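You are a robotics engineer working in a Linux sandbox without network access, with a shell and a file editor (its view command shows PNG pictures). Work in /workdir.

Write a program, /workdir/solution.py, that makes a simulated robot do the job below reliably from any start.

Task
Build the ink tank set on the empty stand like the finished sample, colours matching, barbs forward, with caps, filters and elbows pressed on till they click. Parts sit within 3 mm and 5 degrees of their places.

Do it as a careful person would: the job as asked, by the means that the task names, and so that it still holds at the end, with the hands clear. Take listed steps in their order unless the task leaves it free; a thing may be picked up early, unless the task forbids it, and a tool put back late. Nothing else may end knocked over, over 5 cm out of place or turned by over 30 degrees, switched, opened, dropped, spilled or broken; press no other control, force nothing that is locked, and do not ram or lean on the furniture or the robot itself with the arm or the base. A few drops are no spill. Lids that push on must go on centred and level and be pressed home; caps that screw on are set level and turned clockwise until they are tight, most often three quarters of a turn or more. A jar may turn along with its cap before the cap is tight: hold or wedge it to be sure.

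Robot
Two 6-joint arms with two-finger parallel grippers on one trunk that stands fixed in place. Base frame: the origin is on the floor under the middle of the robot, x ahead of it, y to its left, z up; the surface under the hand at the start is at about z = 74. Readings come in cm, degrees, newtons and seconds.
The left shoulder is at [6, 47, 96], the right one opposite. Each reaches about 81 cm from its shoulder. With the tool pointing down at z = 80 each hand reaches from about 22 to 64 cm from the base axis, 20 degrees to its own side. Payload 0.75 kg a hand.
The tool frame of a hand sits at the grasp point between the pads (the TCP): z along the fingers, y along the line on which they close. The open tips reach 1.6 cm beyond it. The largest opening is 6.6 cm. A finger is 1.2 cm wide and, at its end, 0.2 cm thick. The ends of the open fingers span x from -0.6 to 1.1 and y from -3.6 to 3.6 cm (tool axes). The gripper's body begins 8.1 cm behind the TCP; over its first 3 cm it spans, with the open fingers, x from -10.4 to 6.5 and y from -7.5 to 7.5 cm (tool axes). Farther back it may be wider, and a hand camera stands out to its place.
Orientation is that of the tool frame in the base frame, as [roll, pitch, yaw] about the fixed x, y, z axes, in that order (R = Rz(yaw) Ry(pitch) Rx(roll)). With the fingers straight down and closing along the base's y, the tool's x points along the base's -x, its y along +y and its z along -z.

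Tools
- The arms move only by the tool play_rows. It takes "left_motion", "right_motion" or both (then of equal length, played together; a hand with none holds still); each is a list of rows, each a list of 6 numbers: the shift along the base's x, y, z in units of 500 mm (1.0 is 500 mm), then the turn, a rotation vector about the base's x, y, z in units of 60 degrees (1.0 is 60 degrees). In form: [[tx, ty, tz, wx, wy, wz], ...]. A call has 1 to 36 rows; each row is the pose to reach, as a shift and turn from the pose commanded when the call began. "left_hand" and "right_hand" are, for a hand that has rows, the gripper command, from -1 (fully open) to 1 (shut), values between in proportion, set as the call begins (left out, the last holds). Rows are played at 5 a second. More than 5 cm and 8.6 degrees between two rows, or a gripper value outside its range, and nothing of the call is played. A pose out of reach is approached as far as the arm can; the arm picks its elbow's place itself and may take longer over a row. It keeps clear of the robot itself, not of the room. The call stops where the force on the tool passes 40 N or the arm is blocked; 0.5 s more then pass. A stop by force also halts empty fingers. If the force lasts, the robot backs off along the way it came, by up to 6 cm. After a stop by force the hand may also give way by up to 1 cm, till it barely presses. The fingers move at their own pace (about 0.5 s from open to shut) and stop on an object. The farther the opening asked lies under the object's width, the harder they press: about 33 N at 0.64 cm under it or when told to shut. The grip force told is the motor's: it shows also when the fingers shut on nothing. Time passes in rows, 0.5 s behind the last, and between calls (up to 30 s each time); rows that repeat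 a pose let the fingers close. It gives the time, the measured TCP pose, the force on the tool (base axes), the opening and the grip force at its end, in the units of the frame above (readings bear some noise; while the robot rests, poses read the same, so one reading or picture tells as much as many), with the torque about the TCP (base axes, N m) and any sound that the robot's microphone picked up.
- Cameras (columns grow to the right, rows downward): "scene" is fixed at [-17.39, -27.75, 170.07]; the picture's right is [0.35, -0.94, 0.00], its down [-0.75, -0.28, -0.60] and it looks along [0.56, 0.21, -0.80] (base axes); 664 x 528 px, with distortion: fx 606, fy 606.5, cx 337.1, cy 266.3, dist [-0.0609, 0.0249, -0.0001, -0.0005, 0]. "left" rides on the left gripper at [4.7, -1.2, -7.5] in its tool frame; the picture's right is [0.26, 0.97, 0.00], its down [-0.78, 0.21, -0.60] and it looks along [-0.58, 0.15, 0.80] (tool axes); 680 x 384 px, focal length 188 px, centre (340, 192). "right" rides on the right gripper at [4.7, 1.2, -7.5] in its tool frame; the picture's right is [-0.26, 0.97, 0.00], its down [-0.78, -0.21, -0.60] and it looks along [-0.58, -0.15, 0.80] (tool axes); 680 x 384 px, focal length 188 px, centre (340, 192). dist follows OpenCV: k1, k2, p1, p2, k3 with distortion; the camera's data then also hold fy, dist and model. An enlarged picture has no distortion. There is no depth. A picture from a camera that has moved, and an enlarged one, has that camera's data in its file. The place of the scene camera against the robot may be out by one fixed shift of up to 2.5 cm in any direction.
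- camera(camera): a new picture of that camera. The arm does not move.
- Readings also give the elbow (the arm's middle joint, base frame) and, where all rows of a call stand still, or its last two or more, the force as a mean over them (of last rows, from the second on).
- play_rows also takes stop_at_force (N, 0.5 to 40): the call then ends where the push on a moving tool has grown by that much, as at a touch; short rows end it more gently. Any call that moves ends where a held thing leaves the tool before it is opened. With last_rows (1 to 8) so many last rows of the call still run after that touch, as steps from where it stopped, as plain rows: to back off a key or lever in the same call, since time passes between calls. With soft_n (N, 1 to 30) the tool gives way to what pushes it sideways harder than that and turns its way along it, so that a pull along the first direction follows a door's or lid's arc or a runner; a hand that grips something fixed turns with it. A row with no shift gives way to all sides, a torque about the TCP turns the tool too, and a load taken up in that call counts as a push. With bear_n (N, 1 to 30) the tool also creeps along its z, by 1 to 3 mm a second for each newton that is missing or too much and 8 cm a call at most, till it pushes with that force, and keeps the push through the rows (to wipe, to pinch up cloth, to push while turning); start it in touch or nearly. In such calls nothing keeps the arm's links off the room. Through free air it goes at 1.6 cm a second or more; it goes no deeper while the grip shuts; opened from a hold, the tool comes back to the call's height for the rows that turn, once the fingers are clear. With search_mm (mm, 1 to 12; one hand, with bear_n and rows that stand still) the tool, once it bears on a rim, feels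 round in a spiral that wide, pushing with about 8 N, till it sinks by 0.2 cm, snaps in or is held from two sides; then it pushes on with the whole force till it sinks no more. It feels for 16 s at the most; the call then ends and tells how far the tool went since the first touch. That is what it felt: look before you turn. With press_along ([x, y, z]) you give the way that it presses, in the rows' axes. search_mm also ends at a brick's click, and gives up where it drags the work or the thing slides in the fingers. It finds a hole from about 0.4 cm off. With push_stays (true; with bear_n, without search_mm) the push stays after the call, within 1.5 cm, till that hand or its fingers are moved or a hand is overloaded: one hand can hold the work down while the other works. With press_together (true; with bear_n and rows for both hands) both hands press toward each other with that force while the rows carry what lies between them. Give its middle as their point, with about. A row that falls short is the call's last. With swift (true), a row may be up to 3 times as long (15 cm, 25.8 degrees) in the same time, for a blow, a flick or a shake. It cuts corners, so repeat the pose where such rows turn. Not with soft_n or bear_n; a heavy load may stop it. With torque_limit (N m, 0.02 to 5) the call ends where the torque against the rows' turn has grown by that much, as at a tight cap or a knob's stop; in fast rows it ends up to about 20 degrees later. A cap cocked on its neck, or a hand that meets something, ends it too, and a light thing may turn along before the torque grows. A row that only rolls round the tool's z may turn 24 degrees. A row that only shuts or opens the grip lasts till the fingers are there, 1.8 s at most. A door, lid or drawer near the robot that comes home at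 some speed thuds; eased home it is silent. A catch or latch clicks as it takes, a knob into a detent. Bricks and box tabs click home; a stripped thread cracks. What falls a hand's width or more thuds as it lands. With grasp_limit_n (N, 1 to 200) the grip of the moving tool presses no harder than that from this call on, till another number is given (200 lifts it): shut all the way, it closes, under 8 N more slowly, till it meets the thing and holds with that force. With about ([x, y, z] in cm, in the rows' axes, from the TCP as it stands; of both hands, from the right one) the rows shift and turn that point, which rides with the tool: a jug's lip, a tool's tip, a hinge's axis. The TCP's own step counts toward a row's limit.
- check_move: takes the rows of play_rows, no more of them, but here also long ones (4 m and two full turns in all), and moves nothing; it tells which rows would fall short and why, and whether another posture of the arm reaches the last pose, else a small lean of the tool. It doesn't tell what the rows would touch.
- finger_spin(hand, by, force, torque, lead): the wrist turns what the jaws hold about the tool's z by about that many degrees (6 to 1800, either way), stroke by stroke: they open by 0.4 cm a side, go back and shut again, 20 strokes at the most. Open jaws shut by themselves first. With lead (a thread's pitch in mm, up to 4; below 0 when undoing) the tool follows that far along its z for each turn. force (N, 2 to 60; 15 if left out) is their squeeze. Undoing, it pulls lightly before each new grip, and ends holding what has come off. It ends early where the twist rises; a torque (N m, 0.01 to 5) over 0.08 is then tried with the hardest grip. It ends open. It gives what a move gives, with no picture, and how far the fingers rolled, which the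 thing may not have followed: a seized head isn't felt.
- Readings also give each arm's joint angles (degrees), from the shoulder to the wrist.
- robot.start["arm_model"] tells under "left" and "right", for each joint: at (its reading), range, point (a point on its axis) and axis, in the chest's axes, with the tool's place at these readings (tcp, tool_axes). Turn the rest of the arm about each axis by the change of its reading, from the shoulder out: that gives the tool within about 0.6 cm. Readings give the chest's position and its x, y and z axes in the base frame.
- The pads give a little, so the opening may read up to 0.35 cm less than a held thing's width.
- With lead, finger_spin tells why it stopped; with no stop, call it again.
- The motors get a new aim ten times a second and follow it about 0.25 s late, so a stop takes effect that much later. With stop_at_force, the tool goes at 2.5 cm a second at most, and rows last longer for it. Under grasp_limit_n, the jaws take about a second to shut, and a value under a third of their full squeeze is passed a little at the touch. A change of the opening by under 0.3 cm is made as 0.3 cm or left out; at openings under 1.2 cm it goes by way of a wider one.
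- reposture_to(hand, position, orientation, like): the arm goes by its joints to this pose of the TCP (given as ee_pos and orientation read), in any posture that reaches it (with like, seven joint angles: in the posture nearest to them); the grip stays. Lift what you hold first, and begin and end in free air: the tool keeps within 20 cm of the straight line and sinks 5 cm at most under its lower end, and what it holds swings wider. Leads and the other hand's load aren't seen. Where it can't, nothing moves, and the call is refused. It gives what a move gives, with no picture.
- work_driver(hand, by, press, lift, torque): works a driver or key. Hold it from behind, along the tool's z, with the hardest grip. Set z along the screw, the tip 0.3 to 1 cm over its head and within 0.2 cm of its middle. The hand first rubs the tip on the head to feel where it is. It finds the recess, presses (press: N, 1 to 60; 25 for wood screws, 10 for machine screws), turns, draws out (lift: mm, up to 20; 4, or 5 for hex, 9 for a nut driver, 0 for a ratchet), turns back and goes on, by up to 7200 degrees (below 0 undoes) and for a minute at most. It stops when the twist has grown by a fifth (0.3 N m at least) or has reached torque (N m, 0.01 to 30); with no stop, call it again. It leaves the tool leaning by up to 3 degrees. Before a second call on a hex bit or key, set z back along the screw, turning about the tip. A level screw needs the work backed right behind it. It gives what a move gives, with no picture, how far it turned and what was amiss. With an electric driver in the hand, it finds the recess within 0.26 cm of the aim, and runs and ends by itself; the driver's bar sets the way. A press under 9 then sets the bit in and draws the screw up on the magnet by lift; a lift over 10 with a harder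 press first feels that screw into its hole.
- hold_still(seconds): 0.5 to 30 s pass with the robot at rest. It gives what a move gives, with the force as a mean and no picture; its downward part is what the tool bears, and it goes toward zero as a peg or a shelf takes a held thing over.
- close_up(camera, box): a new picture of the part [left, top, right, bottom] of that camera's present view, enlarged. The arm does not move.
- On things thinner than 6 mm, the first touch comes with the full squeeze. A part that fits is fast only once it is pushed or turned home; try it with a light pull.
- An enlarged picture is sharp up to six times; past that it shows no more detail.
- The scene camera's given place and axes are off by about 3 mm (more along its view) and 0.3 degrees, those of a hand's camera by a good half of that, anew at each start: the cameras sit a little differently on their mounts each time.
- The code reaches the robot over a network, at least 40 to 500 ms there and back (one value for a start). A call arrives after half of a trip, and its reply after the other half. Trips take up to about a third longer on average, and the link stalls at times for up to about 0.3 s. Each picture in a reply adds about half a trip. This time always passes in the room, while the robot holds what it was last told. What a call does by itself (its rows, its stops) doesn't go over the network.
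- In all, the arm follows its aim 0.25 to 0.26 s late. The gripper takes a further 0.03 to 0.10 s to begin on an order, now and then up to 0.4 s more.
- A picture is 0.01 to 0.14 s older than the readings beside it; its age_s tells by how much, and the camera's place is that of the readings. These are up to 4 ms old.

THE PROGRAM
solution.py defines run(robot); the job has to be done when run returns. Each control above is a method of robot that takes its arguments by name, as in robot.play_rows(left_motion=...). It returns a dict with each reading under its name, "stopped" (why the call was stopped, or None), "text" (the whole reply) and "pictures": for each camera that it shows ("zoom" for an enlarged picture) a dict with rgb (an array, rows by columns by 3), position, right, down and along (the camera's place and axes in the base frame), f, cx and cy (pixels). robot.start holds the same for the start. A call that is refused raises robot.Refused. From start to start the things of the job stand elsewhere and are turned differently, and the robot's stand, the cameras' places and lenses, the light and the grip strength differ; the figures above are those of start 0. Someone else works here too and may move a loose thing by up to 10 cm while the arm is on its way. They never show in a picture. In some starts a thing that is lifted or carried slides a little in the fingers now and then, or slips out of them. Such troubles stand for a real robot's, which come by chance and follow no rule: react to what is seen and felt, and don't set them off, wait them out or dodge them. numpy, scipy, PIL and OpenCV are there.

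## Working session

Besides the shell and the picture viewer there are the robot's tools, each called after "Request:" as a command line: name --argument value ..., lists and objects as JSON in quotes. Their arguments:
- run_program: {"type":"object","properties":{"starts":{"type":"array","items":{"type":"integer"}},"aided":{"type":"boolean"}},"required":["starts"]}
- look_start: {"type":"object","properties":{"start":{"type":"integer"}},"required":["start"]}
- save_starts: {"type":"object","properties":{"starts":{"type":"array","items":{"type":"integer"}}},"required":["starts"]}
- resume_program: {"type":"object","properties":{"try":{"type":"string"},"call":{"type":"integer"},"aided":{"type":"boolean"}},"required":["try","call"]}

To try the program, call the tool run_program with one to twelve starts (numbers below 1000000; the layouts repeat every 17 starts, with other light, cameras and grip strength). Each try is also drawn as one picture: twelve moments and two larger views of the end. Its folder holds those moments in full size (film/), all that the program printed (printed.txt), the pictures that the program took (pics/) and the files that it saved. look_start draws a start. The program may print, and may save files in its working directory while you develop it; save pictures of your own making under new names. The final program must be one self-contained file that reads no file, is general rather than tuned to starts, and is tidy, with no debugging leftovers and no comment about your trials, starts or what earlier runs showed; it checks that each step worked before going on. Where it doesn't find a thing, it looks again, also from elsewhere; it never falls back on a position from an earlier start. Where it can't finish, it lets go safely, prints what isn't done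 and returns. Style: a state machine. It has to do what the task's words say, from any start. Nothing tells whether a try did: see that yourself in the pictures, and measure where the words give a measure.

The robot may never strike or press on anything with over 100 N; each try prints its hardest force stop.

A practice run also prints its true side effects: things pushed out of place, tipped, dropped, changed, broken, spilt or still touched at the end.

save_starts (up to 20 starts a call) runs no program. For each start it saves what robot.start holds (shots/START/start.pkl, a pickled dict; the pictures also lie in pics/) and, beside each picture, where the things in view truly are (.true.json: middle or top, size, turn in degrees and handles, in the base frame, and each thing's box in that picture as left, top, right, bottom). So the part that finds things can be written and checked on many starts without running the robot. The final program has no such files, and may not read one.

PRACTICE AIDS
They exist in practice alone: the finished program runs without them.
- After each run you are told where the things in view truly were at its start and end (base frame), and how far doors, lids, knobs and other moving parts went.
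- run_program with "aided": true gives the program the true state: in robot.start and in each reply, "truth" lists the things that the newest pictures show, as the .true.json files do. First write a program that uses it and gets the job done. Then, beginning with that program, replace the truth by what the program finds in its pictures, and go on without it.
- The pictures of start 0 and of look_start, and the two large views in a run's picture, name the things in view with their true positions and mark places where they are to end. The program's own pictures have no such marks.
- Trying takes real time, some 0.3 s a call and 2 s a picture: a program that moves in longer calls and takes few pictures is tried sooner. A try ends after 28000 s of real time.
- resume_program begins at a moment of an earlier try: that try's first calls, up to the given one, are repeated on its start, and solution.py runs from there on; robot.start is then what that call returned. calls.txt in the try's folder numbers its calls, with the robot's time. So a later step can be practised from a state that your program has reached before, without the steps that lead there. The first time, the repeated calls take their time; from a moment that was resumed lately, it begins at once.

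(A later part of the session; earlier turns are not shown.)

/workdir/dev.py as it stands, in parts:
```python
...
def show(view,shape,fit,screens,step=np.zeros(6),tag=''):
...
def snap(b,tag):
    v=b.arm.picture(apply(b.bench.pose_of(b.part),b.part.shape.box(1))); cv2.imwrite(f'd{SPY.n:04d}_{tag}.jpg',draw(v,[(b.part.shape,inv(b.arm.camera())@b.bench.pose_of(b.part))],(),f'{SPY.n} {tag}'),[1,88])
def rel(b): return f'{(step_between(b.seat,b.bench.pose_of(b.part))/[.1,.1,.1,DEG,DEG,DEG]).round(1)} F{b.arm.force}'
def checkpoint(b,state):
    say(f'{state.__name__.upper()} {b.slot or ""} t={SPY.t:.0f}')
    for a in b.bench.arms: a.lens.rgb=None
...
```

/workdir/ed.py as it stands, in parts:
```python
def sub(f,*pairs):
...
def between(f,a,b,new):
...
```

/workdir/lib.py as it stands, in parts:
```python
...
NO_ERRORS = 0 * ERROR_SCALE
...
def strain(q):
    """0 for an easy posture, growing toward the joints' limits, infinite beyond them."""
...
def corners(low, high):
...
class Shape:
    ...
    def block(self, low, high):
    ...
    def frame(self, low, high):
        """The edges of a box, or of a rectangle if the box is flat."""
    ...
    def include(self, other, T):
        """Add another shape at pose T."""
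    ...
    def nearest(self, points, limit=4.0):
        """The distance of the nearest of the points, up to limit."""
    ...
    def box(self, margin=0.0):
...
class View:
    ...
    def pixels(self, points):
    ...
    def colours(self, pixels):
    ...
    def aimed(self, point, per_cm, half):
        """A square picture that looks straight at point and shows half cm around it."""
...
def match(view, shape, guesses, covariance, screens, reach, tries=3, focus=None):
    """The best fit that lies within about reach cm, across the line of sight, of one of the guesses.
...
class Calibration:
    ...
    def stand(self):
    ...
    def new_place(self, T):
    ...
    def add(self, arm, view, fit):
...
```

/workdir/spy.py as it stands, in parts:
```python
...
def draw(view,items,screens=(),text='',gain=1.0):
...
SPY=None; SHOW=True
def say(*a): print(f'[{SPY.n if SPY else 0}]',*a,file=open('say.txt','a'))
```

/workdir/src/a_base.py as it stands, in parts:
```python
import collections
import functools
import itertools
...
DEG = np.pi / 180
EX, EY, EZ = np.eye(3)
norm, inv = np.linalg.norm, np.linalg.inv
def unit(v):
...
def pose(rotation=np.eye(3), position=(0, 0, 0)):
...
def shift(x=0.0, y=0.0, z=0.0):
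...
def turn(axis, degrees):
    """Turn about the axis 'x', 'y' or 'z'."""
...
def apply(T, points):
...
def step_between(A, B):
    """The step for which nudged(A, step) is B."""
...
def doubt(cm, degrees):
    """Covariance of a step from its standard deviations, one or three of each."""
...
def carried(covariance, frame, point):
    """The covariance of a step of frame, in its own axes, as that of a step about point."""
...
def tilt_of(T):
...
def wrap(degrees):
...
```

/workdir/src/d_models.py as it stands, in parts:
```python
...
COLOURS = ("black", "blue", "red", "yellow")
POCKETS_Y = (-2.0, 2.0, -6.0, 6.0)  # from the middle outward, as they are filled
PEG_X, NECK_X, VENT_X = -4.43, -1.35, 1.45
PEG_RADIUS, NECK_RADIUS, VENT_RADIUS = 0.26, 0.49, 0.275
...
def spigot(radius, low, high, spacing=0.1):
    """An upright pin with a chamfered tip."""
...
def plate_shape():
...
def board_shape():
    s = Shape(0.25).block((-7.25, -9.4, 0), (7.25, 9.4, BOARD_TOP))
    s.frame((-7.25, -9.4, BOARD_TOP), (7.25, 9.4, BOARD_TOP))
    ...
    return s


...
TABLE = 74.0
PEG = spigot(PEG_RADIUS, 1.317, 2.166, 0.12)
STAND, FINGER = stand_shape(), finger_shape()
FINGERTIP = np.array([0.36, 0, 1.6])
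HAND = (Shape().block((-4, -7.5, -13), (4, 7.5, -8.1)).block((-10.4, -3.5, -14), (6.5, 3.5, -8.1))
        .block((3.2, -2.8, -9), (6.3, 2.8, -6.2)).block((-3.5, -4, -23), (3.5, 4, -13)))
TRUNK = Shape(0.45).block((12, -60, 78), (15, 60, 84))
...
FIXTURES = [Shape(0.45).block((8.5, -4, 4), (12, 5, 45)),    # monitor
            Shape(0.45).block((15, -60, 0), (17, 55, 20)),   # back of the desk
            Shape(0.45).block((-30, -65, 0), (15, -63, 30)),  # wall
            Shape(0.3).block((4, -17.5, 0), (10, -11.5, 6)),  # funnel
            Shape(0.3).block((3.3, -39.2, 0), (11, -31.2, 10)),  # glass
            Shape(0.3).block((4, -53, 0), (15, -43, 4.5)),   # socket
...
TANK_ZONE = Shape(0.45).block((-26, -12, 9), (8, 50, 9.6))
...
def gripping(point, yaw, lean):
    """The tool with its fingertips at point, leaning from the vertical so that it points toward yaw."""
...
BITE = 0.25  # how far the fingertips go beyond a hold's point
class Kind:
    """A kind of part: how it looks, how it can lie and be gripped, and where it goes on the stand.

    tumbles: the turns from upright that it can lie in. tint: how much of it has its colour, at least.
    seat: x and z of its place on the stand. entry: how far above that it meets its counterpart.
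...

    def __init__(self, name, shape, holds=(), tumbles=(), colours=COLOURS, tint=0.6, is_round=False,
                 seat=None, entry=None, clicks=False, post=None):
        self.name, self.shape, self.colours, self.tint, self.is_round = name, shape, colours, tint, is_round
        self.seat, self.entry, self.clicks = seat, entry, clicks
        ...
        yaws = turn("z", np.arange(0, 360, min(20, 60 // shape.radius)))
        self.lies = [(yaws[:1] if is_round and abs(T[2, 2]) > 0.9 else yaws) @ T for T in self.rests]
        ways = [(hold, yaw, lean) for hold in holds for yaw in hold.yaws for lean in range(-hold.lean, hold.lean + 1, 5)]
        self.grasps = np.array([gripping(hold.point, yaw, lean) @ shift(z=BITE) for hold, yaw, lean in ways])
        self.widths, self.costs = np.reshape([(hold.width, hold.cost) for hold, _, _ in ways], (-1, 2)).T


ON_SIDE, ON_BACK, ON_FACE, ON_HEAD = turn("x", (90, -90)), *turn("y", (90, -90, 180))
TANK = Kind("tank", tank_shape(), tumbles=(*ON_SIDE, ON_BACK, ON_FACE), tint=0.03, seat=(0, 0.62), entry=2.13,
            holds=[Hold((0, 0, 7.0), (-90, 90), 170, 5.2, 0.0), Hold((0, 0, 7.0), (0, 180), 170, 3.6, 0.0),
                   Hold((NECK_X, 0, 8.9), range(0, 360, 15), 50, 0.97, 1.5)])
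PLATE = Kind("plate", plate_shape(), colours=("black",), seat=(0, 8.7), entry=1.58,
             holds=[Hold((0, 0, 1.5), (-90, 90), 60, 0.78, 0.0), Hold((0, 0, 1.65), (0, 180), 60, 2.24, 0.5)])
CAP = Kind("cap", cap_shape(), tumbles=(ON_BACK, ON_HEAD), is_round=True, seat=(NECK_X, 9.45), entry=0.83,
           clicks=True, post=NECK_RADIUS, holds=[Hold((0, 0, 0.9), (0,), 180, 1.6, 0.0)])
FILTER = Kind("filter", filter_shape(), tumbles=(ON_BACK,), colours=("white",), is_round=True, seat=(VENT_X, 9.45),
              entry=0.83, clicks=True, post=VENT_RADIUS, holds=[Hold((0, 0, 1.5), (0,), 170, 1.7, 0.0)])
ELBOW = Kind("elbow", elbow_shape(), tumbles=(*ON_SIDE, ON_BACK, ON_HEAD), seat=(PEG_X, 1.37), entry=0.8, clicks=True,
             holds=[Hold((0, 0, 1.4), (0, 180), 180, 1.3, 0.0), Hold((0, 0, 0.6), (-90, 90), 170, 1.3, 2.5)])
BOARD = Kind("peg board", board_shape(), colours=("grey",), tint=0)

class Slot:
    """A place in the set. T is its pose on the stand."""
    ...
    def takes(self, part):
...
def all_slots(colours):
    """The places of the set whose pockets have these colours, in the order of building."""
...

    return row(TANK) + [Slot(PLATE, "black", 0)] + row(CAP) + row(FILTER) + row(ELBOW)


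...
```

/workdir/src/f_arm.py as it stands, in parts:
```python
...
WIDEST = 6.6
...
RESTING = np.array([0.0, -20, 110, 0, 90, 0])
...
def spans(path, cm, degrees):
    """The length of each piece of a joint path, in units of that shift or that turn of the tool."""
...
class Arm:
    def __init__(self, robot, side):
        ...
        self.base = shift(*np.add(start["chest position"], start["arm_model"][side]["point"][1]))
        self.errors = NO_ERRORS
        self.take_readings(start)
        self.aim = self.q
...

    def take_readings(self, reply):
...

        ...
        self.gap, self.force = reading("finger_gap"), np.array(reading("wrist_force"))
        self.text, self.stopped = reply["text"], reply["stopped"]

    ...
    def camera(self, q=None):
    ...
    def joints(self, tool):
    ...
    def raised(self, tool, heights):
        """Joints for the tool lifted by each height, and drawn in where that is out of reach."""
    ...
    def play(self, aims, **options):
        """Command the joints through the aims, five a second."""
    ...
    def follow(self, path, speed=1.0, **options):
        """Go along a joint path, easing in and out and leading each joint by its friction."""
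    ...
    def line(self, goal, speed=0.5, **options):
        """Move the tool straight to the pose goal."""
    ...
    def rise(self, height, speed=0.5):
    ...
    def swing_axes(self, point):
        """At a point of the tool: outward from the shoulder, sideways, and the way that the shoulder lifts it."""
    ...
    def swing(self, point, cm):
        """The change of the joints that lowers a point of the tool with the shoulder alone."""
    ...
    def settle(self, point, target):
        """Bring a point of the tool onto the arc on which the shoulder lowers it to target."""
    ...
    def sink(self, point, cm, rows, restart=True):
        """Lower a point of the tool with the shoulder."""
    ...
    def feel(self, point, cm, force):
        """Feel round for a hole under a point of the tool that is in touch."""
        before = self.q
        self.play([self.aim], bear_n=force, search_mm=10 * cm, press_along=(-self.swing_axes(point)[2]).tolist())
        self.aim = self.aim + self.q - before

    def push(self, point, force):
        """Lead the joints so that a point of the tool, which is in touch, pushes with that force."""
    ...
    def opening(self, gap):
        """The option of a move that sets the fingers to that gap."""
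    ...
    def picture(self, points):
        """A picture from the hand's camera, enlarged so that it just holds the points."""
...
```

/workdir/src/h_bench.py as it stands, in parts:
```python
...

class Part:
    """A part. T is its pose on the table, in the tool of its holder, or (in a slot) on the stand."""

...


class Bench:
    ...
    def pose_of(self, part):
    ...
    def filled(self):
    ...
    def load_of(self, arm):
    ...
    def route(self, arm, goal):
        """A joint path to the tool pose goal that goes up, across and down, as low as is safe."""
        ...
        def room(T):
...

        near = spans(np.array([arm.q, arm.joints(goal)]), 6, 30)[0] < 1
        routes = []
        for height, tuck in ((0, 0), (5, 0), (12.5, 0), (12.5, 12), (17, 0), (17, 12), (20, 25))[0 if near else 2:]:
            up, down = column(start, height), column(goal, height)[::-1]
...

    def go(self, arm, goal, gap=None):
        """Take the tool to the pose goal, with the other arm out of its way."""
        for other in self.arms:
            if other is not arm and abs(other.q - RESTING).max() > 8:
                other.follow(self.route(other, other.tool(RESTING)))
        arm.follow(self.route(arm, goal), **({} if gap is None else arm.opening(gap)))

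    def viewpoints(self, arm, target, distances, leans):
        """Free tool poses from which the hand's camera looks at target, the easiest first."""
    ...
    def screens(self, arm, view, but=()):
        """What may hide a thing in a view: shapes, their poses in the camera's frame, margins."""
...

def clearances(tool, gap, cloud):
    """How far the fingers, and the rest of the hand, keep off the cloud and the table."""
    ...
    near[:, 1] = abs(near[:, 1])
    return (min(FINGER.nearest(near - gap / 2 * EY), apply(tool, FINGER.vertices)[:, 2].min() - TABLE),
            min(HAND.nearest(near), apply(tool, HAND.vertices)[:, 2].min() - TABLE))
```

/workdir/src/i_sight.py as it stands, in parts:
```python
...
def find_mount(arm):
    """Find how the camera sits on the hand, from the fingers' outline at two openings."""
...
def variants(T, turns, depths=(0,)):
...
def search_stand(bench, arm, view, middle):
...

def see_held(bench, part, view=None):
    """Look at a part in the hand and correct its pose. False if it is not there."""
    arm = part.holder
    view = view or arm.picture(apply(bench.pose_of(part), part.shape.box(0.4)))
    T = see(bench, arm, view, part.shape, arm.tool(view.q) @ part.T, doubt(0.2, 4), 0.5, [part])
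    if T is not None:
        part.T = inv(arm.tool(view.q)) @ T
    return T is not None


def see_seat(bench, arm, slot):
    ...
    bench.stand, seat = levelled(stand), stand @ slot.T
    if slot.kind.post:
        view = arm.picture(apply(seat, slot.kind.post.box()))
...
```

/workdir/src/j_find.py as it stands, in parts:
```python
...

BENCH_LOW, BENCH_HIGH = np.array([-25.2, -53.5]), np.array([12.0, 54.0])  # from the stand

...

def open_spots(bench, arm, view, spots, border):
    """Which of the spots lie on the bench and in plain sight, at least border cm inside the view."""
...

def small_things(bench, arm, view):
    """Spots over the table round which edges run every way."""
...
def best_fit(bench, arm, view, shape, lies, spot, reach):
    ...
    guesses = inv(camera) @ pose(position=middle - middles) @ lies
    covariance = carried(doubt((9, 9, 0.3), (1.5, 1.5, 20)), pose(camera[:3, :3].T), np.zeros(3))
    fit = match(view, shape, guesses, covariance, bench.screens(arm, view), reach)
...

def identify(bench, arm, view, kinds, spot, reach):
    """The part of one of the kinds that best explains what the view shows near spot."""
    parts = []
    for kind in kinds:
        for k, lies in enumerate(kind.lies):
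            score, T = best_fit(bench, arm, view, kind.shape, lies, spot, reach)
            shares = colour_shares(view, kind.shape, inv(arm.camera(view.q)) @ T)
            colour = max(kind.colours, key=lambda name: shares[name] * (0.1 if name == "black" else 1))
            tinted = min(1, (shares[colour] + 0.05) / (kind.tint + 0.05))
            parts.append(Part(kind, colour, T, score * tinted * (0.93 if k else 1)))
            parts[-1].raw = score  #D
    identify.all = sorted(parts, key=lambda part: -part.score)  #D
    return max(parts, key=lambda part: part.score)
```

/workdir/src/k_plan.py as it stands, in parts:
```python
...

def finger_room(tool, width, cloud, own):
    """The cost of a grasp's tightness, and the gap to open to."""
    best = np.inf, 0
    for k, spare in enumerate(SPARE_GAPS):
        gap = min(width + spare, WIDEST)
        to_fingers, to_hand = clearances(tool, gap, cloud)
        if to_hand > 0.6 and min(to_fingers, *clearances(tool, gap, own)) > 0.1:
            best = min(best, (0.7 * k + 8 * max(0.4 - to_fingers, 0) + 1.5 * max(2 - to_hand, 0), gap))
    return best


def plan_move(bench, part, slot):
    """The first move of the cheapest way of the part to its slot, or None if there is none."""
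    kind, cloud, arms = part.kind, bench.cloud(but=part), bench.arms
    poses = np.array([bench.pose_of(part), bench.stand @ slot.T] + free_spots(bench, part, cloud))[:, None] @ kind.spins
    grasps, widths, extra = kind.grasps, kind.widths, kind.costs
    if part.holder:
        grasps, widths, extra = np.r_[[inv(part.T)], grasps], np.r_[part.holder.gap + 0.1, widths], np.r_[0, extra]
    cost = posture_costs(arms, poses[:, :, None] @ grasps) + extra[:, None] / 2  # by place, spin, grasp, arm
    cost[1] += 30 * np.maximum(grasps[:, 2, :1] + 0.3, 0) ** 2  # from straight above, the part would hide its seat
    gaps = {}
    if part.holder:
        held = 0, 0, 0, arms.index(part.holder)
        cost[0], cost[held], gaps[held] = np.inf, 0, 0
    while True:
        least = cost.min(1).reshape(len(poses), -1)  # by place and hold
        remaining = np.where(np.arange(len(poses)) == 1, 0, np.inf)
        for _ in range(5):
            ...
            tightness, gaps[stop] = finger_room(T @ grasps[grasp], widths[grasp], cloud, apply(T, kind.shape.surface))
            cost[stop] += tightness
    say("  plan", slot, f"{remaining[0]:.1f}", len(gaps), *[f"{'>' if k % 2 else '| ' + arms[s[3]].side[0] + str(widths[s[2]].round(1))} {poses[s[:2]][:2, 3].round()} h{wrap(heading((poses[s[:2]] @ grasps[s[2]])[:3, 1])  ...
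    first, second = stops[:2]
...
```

```bash
cd /workdir && python3 - <<'E'
from ed import *
f='src/d_models.py'
sub(f,'colours=COLOURS, tint=0.6, is_round','colours=COLOURS, swatch=None, is_round','self.name, self.shape, self.colours, self.tint, self.is_round = name, shape, colours, tint, is_round','self.name, self.shape, self.colours, self.swatch, self.is_round = name, shape, colours, swatch or shape, is_round',
'tint: how much of it has its colour, at least.','swatch: the piece of it that has its colour.',' tint=0.03, seat=(0, 0.62), entry=2.13,\n',' seat=(0, 0.62), entry=2.13,\n            swatch=Shape().include(spigot(NECK_RADIUS, 8.08, 9.66), shift(NECK_X)),\n',
', tint=0)',')','plate_shape(), colours=("black",)','plate_shape(), colours=("grey",)','Slot(PLATE, "black", 0)','Slot(PLATE, "grey", 0)',
'    s = Shape(0.25).block((-7.25','    s = Shape(0.13).block((-7.25',
'''        self.lies = [(yaws[:1] if is_round and abs(T[2, 2]) > 0.9 else yaws) @ T for T in self.rests]
''','''        self.lies = [(yaws[:1] if is_round and abs(T[2, 2]) > 0.9 else yaws) @ T for T in self.rests]
        if not is_round:  # front and back are much alike, so each gets a fit of its own
            self.lies[:1] = np.array_split(self.lies[0], 2)
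''','BOARD = Kind("peg board", board_shape(), colours=("grey",))\n','BOARD = Kind("peg board", board_shape(), colours=("grey",))\nLARGE, SMALL = {TANK: 4, PLATE: 1, BOARD: 1}, (CAP, FILTER, ELBOW)\n',
'''

ON_SIDE, ON_BACK''','''
    def spun_like(self, T, other):
        """The pose T, with a round part spun about its axis to face as at the other pose."""
        M = inv(T) @ other
        return T @ turn("z", self.is_round * np.arctan2(M[1, 0] - M[0, 1], M[0, 0] + M[1, 1]) / DEG)


ON_SIDE, ON_BACK''')

f='src/j_find.py'
between(f,'BENCH_LOW, BENCH_HIGH =','def open_spots','''BENCH_LOW, BENCH_HIGH = np.array([-25.7, -54.0]), np.array([8.0, 54.0])  # from the stand
HUES = {"red": 351, "yellow": 45, "blue": 214}


def colour_of(view, shape, T):
    """The name of the colour that the view shows for a shape at T in the camera's frame."""
    light = np.percentile(view.aimed(apply(T, shape.middle), 3, 9).rgb.max(2), 80)
    rgb = np.median(view.colours(view.pixels(apply(T, shape.inside))), axis=0)
    hue, saturation, value = cv2.cvtColor(rgb[None, None], cv2.COLOR_RGB2HSV)[0, 0]
    if saturation > 0.36 and saturation * value > 0.14 * light:
        return min(HUES, key=lambda name: abs(wrap(hue - HUES[name])))
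    return "black" if value < 0.46 * light else "white"


''')
sub(f,'def small_things','def busy_spots','(1.5, 1.5, 20)','(0.7, 0.7, 20)')
between(f,'def identify(',None,'''def identify(bench, arm, view, kinds, spot, reach):
    """The part of one of the kinds that best explains what the view shows near spot."""
    parts = []
    for kind in kinds:
        for lies in kind.lies:
            score, T = best_fit(bench, arm, view, kind.shape, lies, spot, reach)
            colour = "grey" if "grey" in kind.colours else colour_of(view, kind.swatch, inv(arm.camera(view.q)) @ T)
            likely = (1 if tilt_of(T) < 45 else 0.93) * (1 if colour in kind.colours else 0.6)
            parts.append(Part(kind, colour, T, score * likely))
    identify.all = sorted(parts, key=lambda part: -part.score)  #D
    return max(parts, key=lambda part: part.score)


def recognise(bench, arm, kinds, box):
    """Take a close look at what is in the box. If it is a part of those kinds, note it and return it."""
    view = arm.picture(box)
    part = identify(bench, arm, view, kinds, box.mean(0), 2)
    told(bench, arm, view, part)  #D
    if part.score < 0.62:
        return None
    bench.parts.append(part)
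    return part


def scan(bench, y, slant):
    """Look over a strip of the bench, slant degrees off the vertical, and note the parts that are new."""
    arm, middle = bench.arms[int(y < 3)], apply(bench.room, (-9.5, y, 0))
    tools = np.array(bench.viewpoints(arm, middle, (26, 30, 34), (-20, -10, 0, 10, 20)))
    cameras = tools @ arm.mount
    sight = middle - cameras[:, :3, 3]
    cost = (strain(arm.joints(tools)) + abs(arm.joints(tools) - arm.q).max(1) / 250 - norm(sight, axis=1) / 20
            + 3 * cameras[:, 1, 0] ** 2 + ((np.arccos(-unit(sight)[:, 2]) / DEG - slant) / 15) ** 2)
    bench.go(arm, tools[np.argmin(cost)], WIDEST)
    view = arm.picture(middle + corners((-17.5, -8.5, 0), (17.5, 8.5, 0)))
    spots, tried = busy_spots(bench, arm, view), []
    keep(view, "scan", arm, spots)  #D

    def fresh(spot, apart):
        return open_spots(bench, arm, view, spot[None], 1)[0] and all(norm(spot - old) > apart for old in tried)

    for spot in spots:
        kinds = [kind for kind, count in LARGE.items() if sum(part.kind is kind for part in bench.parts) < count]
        if kinds and fresh(spot, 4):
            tried.append(spot)
            rough = identify(bench, arm, view, kinds, spot, 6)
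            if rough.score > 0.4:
                recognise(bench, arm, [rough.kind], apply(rough.T, rough.shape.box(1.5)))
    tried.clear()
    for spot in spots:
        if fresh(spot, 1.5):
            tried.append(spot)
            recognise(bench, arm, SMALL, spot + corners((-3, -3, -1), (3, 3, 1)))


''')

f='src/f_arm.py'
sub(f,'''        self.errors = NO_ERRORS
        self.take''','''        self.errors, self.clicked = NO_ERRORS, False
        self.take''','''        self.text, self.stopped = reply["text"], reply["stopped"]''','''        self.clicked |= "snap" in reply["text"]
        self.stopped = reply["stopped"]''','57.5)','59.0)',
'''        self.play([self.aim], bear_n=force, search_mm=10 * cm, press_along=(-self.swing_axes(point)[2]).tolist())
        self.aim = self.aim + self.q - before
''','''        with contextlib.suppress(Interrupted):
            self.play([self.aim], bear_n=force, search_mm=10 * cm, press_along=(-self.swing_axes(point)[2]).tolist())
            self.aim = self.aim + self.q - before
''')
sub('src/a_base.py','import functools','import contextlib\nimport functools')

f='src/h_bench.py'
sub(f,'''        near = spans(np.array([arm.q, arm.joints(goal)]), 6, 30)[0] < 1
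        routes = []
        for height, tuck in ((0, 0), (5, 0), (12.5, 0), (12.5, 12), (17, 0), (17, 12), (20, 25))[0 if near else 2:]:''','''        near = spans(np.array([arm.q, arm.joints(goal)]), 6, 30)[0] < 1
        routes = []
        for height, tuck in DETOURS[0 if near else 1 if load else 3:]:''','class Part:','''DETOURS = ((0, 0), (3.2, 0), (5.5, 0), (12.5, 0), (12.5, 12), (17, 0), (17, 12), (20, 25))  # height, tuck


class Part:''','def clearances(tool, gap, cloud):','def clearances(tool, gap, cloud, floor=TABLE):','apply(tool, FINGER.vertices)[:, 2].min() - TABLE','apply(tool, FINGER.vertices)[:, 2].min() - floor','apply(tool, HAND.vertices)[:, 2].min() - TABLE','apply(tool, HAND.vertices)[:, 2].min() - floor',
'''        for other in self.arms:
            if other is not arm and abs(other.q - RESTING).max() > 8:
                other.follow(self.route(other, other.tool(RESTING)))
''','''        self.park(but=arm)
''','    def go(self','''    def park(self, but=None):
        for arm in self.arms:
            if arm is not but and abs(arm.q - RESTING).max() > 8:
                arm.follow(self.route(arm, arm.tool(RESTING)))

    def go(self''')

f='src/i_sight.py'
sub(f,'''    T = see(bench, arm, view, part.shape, arm.tool(view.q) @ part.T, doubt(0.2, 4), 0.5, [part])
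    if T is not None:
        part.T = inv(arm.tool(view.q)) @ T
    return T is not None
''','''    expected, screens = inv(arm.mount) @ part.T, bench.screens(arm, view, [part])
    grip = inv(arm.mount) @ shift(*FINGERTIP - 2 * BITE * EZ)
    fit = match(view, part.shape, variants(expected, [0], (0, -0.025, 0.025)),
                carried(doubt(0.2, (1.5, 4, 1.5)), grip, expected[:3, 3]), screens, 0.5, 2)
    if fit.score < 0.72:  # it may have slid or swung between the pads
        guesses = [guess for T in grip @ turn("y", np.arange(-42, 43, 6)) @ inv(grip) @ expected
                   for guess in variants(T, [0], (-0.04, 0, 0.04, 0.08))]
        wider = match(view, part.shape, [expected] + guesses, carried(doubt(0.5, 6), grip, expected[:3, 3]), screens, 1, 6)
        fit = wider if wider.score > fit.score + 0.05 else fit
    show(view, part.shape, fit, screens, step_between(part.T @ shift(*part.shape.middle), arm.mount @ fit.T @ shift(*part.shape.middle)), "held")  #D
    if fit.score < 0.55 or fit.count < 25:
        return False
    part.T = part.kind.spun_like(arm.mount @ fit.T, part.T)
    return True
''','def see_held(bench, part, view=None):','def see_held(bench, part):','view = view or arm.picture(apply(bench.pose_of(part), part.shape.box(0.4)))','view = arm.picture(apply(bench.pose_of(part), part.shape.box(0.5)))')

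f='src/k_plan.py'
between(f,'def finger_room(','def plan_move(','''def finger_room(tool, width, cloud, own):
    """The cost of a grasp's tightness, and the gap to open to."""
    best = np.inf, 0
    for k, spare in enumerate(SPARE_GAPS):
        gap, floor = min(width + spare, WIDEST), own[:, 2].min()
        to_fingers, to_hand = clearances(tool, gap, cloud, floor)
        if to_hand > 0.6 and min(to_fingers, *clearances(tool, gap, own, floor)) > 0.1:
            best = min(best, (0.7 * k + 8 * max(0.4 - to_fingers, 0) + 1.5 * max(2 - to_hand, 0), gap))
    return best


def way_up(arm, shape, T, grasp, cloud):
    """The cost of lifting a shape from T, where the arm has to draw it in as it goes up."""
    lifted = arm.tool(arm.raised(T @ grasp, np.arange(0, 12, 1.5))) @ inv(grasp)
    if not np.isfinite(lifted).all():
        return np.inf
    gaps = [shape.nearest(apply(inv(L), cloud)) for L in lifted if norm((L - T)[:2, 3]) > 0.2]
    return 30 * max(1 - min(gaps, default=1), 0)


def approach(bench, slot):
    """The shift from a slot to where its part waits, clear of the neighbours, while the camera looks."""
    aside = {TANK: (0, np.sign(slot.T[1, 3])), ELBOW: (-0.5, 0)}.get(slot.kind, (0, 0))
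    return shift(*bench.stand[:3, :3] @ (*aside, slot.kind.entry + 2.0))


''')
sub(f,'def plan_move(bench, part, slot):','def plan_move(bench, part, slot, regrip=False):','''        cost[0], cost[held], gaps[held] = np.inf, 0, 0
''','''        cost[0], cost[held], gaps[held] = np.inf, 0, 0
        cost[1, :, 0] += np.inf if regrip else 0
''','''            cost[stop] += tightness
''','''            T = approach(bench, slot) @ T if stop[0] == 1 else T
            cost[stop] += tightness + way_up(arms[stop[3]], kind.shape, T, grasps[grasp], cloud)
''')
E
cat > src/m_main.py <<'E'
# ----------------------------------------------------------------------------
# The state machine. Each state is a method that returns the next one.
# ----------------------------------------------------------------------------

class Builder:
    PATIENCE = 10  # setbacks at one slot before giving up
    STRIPS = (45, 33, 21, 9, -3, -15, -38, -27, -48)
    SLANTS = (20, 35, 5)

    def __init__(self, robot):
        self.bench = Bench(robot)
        self.slots, self.setbacks = [], collections.Counter()
        self.slot = self.part = self.move = self.arm = self.seat = None
        self.regrip = False  # whether the part in the hand has to be put down and taken anew
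        self.lost_at = 0.0   # the strip where a part was last seen

    def run(self, state=None):
        state = state or self.calibrate
        while state:
            checkpoint(self, state)  #D
            try:
                state = state()
            except Interrupted as reason:
                state = self.setback(reason, self.recover)

    def setback(self, reason, state):
        say("SETBACK", self.slot, reason)  #D
        self.setbacks[self.slot] += 1
        return state if self.setbacks[self.slot] < self.PATIENCE else None

    def lose(self, part):
        self.lost_at = (inv(self.bench.room) @ self.bench.pose_of(part))[1, 3]
        self.bench.parts.remove(part)

    def calibrate(self):
        bench = self.bench
        calibration, votes = Calibration(bench.arms), collections.Counter()
        for arm, side in zip(bench.arms[::-1], (-1, 1)):
            bench.go(arm, gripping((38, side * 8, 98), -side * 15, 20), WIDEST)
            view = arm.picture(apply(shift(52, 0, TABLE), STAND.box((12, 12, 0))))
            fit = search_stand(bench, arm, view, (53, 0))
            find_mount(arm)
            if bench.stand is None:
                calibration.new_place(arm.camera() @ fit.T)
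            calibration.add(arm, view, fit)
            used = [arm.q]
            for reach in (3, 2, 1.5, 1.2, 1.2):
                bench.stand = bench.room = calibration.stand()
                bench.others = [(shape, bench.room) for shape in FIXTURES + [TANK_ZONE]]
                tools = np.array(bench.viewpoints(arm, apply(bench.stand, STAND.middle), (25, 30, 38), (5, 15, 25, 35)))
                novelty = norm((arm.joints(tools)[:, None] - used) * (2, 1, 1, 1, 1, 0.5), axis=2).min(1)
                bench.go(arm, tools[np.argmax(novelty)], WIDEST)
                used.append(arm.q)
                view, fit = stand_fit(bench, arm, reach)
                say("  stand", round(fit.score, 2), fit.count, step_between(bench.stand, arm.camera() @ fit.T) / [.1, .1, .1, DEG, DEG, DEG])  #D
                if fit.score > 0.5:
                    calibration.add(arm, view, fit)
                    votes.update((colour_of(view, PEG, fit.T @ shift(PEG_X, y)), y) for y in POCKETS_Y)
        bench.stand = bench.room = calibration.stand()
        self.slots = all_slots(max(itertools.permutations(COLOURS),
                                   key=lambda order: sum(votes[pair] for pair in zip(order, POCKETS_Y))))
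        return self.survey

    def survey(self):
        bench = self.bench
        for y in self.STRIPS:
            scan(bench, y, self.SLANTS[0])
        bench.others = [(shape, bench.room) for shape in FIXTURES] + [(TRUNK, pose())]
        say("PARTS", len(bench.parts), sorted(f"{p.colour[:3]} {p.kind.name}" for p in bench.parts))  #D
        return self.choose

    def candidates(self):
        return [part for part in self.bench.parts if not part.slot and self.slot.takes(part)]

    def choose(self):
        bench = self.bench
        self.slot = next((slot for slot in self.slots if slot not in bench.filled()), None)
        if self.slot is None:
            return self.finish
        if not self.candidates():
            return self.search
        self.part = min(self.candidates(), key=lambda part: norm(part.T[:3, 3] - apply(bench.stand, (-15, 0, 0))))
        return self.locate

    def search(self):
        """Look for a part for the slot, from where one was last seen outward, and from several sides."""
        for k, slant in enumerate(np.roll(self.SLANTS, 1 - self.setbacks[self.slot])):
            strips = np.unique(np.clip(self.lost_at + 4 * k + np.arange(-110, 111, 11), -49, 47))
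            for y in sorted(strips, key=lambda y: abs(y - self.lost_at)):
                scan(self.bench, y, slant)
                if self.candidates():
                    return self.choose
        return None

    def locate(self):
        """Plan the part's next move, hover over it and see that it is there."""
        bench, part = self.bench, self.part
        move = self.move = plan_move(bench, part, self.slot)
        if move is None:
            self.lose(part)
            return self.setback("no way to grip it", self.choose)
        arm, tool = move.arm, move.start @ move.grasp
        self.arm, self.regrip = arm, False
        clear = apply(part.T, part.shape.vertices)[:, 2].max() - apply(tool, FINGERTIP)[2]
        bench.go(arm, arm.tool(arm.raised(tool, np.array([clear + 2.5]))[0]), move.start_gap)
        for board in bench.parts:
            if board.kind is BOARD and board.shape.nearest(apply(inv(board.T) @ part.T, part.shape.vertices)) < 2:
                see_loose(bench, arm, board, 0.8)
        self.lose(part)
        part = recognise(bench, arm, SMALL if part.kind in SMALL else [part.kind], apply(part.T, part.shape.box(1.2)))
        if part is None or not self.slot.takes(part):
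            return self.setback("it is not where it was", self.choose)
        self.part, part.T = part, part.kind.spun_like(part.T, move.start)
        change = step_between(move.start, part.T)
        say("  change", change / [.1, .1, .1, DEG, DEG, DEG])  #D
        if norm(change[:2]) > 1 or norm(change[3:]) > 10 * DEG:
            return self.setback("it lies otherwise", self.locate)
        return self.grip

    def grip(self):
        bench, part, arm, move = self.bench, self.part, self.arm, self.move
        clear = apply(part.T, part.shape.vertices)[:, 2].max() - apply(part.T @ move.grasp, FINGERTIP)[2]
        arm.line(shift(z=clear + 0.6) @ part.T @ move.grasp)
        if not see_loose(bench, arm, part, 0.5):
            return self.setback("it is not where it was", self.locate)
        tool = part.T @ move.grasp
        arm.follow(arm.joints(shift(z=np.linspace(clear + 0.3, 0, 5)) @ tool), 0.3)
        for _ in range(2):
            if norm(apply(tool - arm.tool(), FINGERTIP)) > 0.15:
                arm.line(tool, 0.3)
        say("  at grasp", step_between(tool, arm.tool()) / [.1, .1, .1, DEG, DEG, DEG])  #D
        part.holder, part.T = arm, inv(arm.tool()) @ part.T
        arm.play([arm.q], **arm.opening(0))
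        say("  gap", arm.gap, move.width)  #D
        arm.rise(1.5, 0.3)
        return self.check_hold

    def check_hold(self):
        """See whether, and how, the hand holds the part."""
        bench, part, arm = self.bench, self.part, self.arm
        if arm.gap < 0.2:
            self.lose(part)
            return self.setback("the hand is empty", self.choose)
        if not see_held(bench, part):
            self.regrip = True
            return self.setback("the hold is unclear", self.carry)
        return self.carry

    def carry(self):
        bench, part, arm = self.bench, self.part, self.arm
        move = plan_move(bench, part, self.slot, self.regrip)
        if move is None:
            part.T, self.regrip = inv(self.move.grasp), True
            return self.setback("there is no way on with this hold", self.carry)
        self.move = move
        bench.go(arm, (approach(bench, self.slot) if move.final else shift(z=2.0)) @ move.end @ inv(part.T))
        return self.align if move.final else self.set_down

    def slid(self):
        """Whether the part no longer sits in the fingers as its move was planned."""
        change = step_between(self.move.grasp, inv(self.part.T))
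        return norm(change[:3]) > 0.3 or norm(change[3:]) > 6 * DEG

    def set_down(self):
        bench, part, arm = self.bench, self.part, self.arm
        if not self.regrip and (not see_held(bench, part) or self.slid()):
            return self.setback("it has moved in the fingers", self.check_hold)
        arm.line(shift(z=0.4) @ self.move.end @ inv(part.T), 0.3)
        top = bench.pose_of(part)[2, 3]
        for depth in np.arange(0.5, 3, 0.5):
            arm.sink(part.T[:3, 3], 0.5, 2, restart=depth == 0.5)
            say("  lower", depth, top - bench.pose_of(part)[2, 3], arm.force)  #D
            if top - bench.pose_of(part)[2, 3] < depth - 0.45:
                break
        return self.release

    def align(self):
        """Bring the part to just over its seat."""
        bench, part, arm = self.bench, self.part, self.arm
        for _ in range(3):
            if not see_held(bench, part) or self.slid():
                return self.setback("it has moved in the fingers", self.check_hold)
            seat = see_seat(bench, arm, self.slot)
            if seat is None:
                return self.setback("the stand is not where it was", None)
            self.seat = part.kind.spun_like(seat, self.move.end)
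            miss = step_between(bench.pose_of(part), self.seat)
            if norm(miss[:2]) < 0.4 and norm(miss[3:]) < 2 * DEG:
                break
            arm.line(self.seat @ shift(z=part.kind.entry + 1.8) @ inv(part.T))
        point, mouth = part.T[:3, 3], self.seat @ shift(z=part.kind.entry)
        arm.line(arm.tool(arm.joints(mouth @ inv(part.T)) - arm.swing(point, 0.6)), 0.3)
        arm.play([arm.q])
        arm.settle(point, mouth[:3, 3])
        say("  over", rel(self))  #D
        return self.insert

    def height(self):
        """How far the part is above its seat, by the arm's readings."""
        return (inv(self.seat) @ self.bench.pose_of(self.part))[2, 3]

    def insert(self):
        part, arm = self.part, self.arm
        point, entry = part.T[:3, 3], part.kind.entry
        arm.clicked = False
        arm.sink(point, self.height() - entry + 0.7, 5)
        say("  sunk", rel(self))  #D
        if self.height() > entry - 0.3:
            arm.sink(point, 0.5, 3, restart=False)
            say("  sunk", rel(self))  #D
        if self.height() > entry - 0.3:
            snap(self, "rim")  #D
            arm.feel(point, 0.25, 2)
            say("  felt", rel(self))  #D
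        if self.height() > entry - 0.3:
            return self.setback("it does not go in", self.back_off)
        if self.height() > 0.5:
            arm.line(shift(z=-self.height()) @ arm.tool(), 0.15)
            say("  lowered", rel(self))  #D
        return self.press

    def press(self):
        part, arm = self.part, self.arm
        for force in (12, 18, 24, 30) if part.kind.clicks else (5,):
            arm.push(part.T[:3, 3], -force * EZ)
            say("  pushed", force, rel(self))  #D
            if arm.clicked:
                break
        if arm.clicked if part.kind.clicks else self.height() < 0.25:
            return self.release
        snap(self, "pressed")  #D
        return self.setback("it does not go home", self.back_off)

    def back_off(self):
        self.arm.play(np.linspace(self.arm.aim, self.arm.q, 3)[1:])
        self.arm.rise(self.part.kind.entry + 2.0 - self.height(), 0.2)
        return self.align

    def release(self):
        bench, part, arm = self.bench, self.part, self.arm
        arm.play(np.linspace(arm.aim, arm.q, 3)[1:])
        part.holder, part.T = None, bench.pose_of(part)
        arm.play([arm.q], **arm.opening(self.move.end_gap))
        arm.rise(apply(part.T, part.shape.vertices)[:, 2].max() - apply(arm.tool(), FINGERTIP)[2] + 1.5, 0.3)
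        return self.inspect

    def inspect(self):
        bench, part, arm = self.bench, self.part, self.arm
        seen = see_loose(bench, arm, part, 0.6)
        if self.move.final:
            T, part.slot, part.T = part.T, self.slot, self.slot.T
            seat = see_seat(bench, arm, self.slot)
            say("  PLACED", self.slot, seen, seat is not None and step_between(seat, part.kind.spun_like(T, seat)) / [.1, .1, .1, DEG, DEG, DEG])  #D
        return self.choose

    def recover(self):
        """After a move that was cut short, get clear and see what the hand holds."""
        self.arm.rise(1.5, 0.3)
        return self.check_hold if self.bench.load_of(self.arm) else self.choose

    def finish(self):
        self.bench.park()


def run(robot):
    Builder(robot).run()
E
python3 - <<'E'
from ed import *
sub('src/i_sight.py','    if slot.kind.post:','    if slot.kind.post and slot not in bench.filled():')
sub('dev.py','def rel(b)','''def told(bench,arm,view,p):
    c=apply(p.T,p.shape.middle)
    say('  id',(c-bench.room[:3,3]).round(1),*[f'{q.colour} {q.kind.name} {q.score:.2f} t{tilt_of(q.T):.0f};' for q in identify.all[:2]])
    cv2.imwrite(f'd{SPY.n:04d}_id.jpg',draw(view,[(p.shape,inv(arm.camera())@p.T)],(),f'{SPY.n} {p.colour} {p.kind.name} {p.score:.2f}'),[1,88])
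    SPY.fits.append((SPY.n,'id '+p.kind.name+f' {p.score:.2f}',inv(arm.camera())@p.T,view.f,view.centre,view.q,view.gap))
def keep(view,tag,arm,spots):
    im=draw(view,[],(),f'{SPY.n} {tag}')
    for u,v in view.pixels(apply(inv(arm.camera()),spots)).astype(int): cv2.circle(im,(int(u),int(v)),3,(255,0,255),1)
    cv2.imwrite(f'd{SPY.n:04d}_{tag}.jpg',im,[1,88])
def rel(b)''',"t={SPY.t:.0f}'","t={SPY.t:.0f} cpu={time.process_time():.0f}'")
E
cat > e10.py <<'E'
def stop_when(b,state): return SPY.t>1000 or sum(b.setbacks.values())>8
def prepare(b):
    s=b.survey
    def survey():
        b.slots=[b.slots[k] for k in(0,1,2,3,4,5,9,13,6,10,14,7,8,11,12,15,16)]; return s()
    Builder.survey=lambda self:survey()
E
./mk.sh e10.py; cat fake.py
```

```text
"""dry-run robot: perfect arm, replays start pictures"""
import pickle,numpy as np,copy,lib
from lib import *
class Fake:
    Refused=Exception
    def __init__(s,n):
        s.start=pickle.load(open(f'/workdir/shots/{n}/start.pkl','rb')); s.r=copy.copy(s.start); s.A={h:Arm(s,h) for h in('left','right')}; s.T={h:a.tool() for h,a in s.A.items()}
    def play_rows(s,**k):
        for h,a in s.A.items():
            if h+'_motion' in k:
                R=np.array(k[h+'_motion']); assert np.isfinite(R).all(); T=s.T[h]=nudged(s.T[h],R[-1]*ROW_UNIT); s.r['time']+=.7+.2*len(R)
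                s.r[h+'_ee_pos']=T[:3,3]; s.r[h+'_orientation']=Rotation.from_matrix(T[:3,:3]).as_euler('xyz',True); s.r[h+'_joint angles']=np.insert(a.joints(T)*JOINT_SIGNS[h],2,0)
                if h+'_hand' in k: s.r[h+'_finger_gap']=3.3*(1-k[h+'_hand'])
        return dict(s.r)
    def close_up(s,camera,box=None):
        C=s.T[camera]@s.A[camera].told_mount; p=dict(s.start['pictures'][camera],position=C[:3,3],right=C[:3,0],down=C[:3,1],along=C[:3,2]); return {'pictures':{'zoom':p,camera:p},'text':''}
    camera=close_up
```

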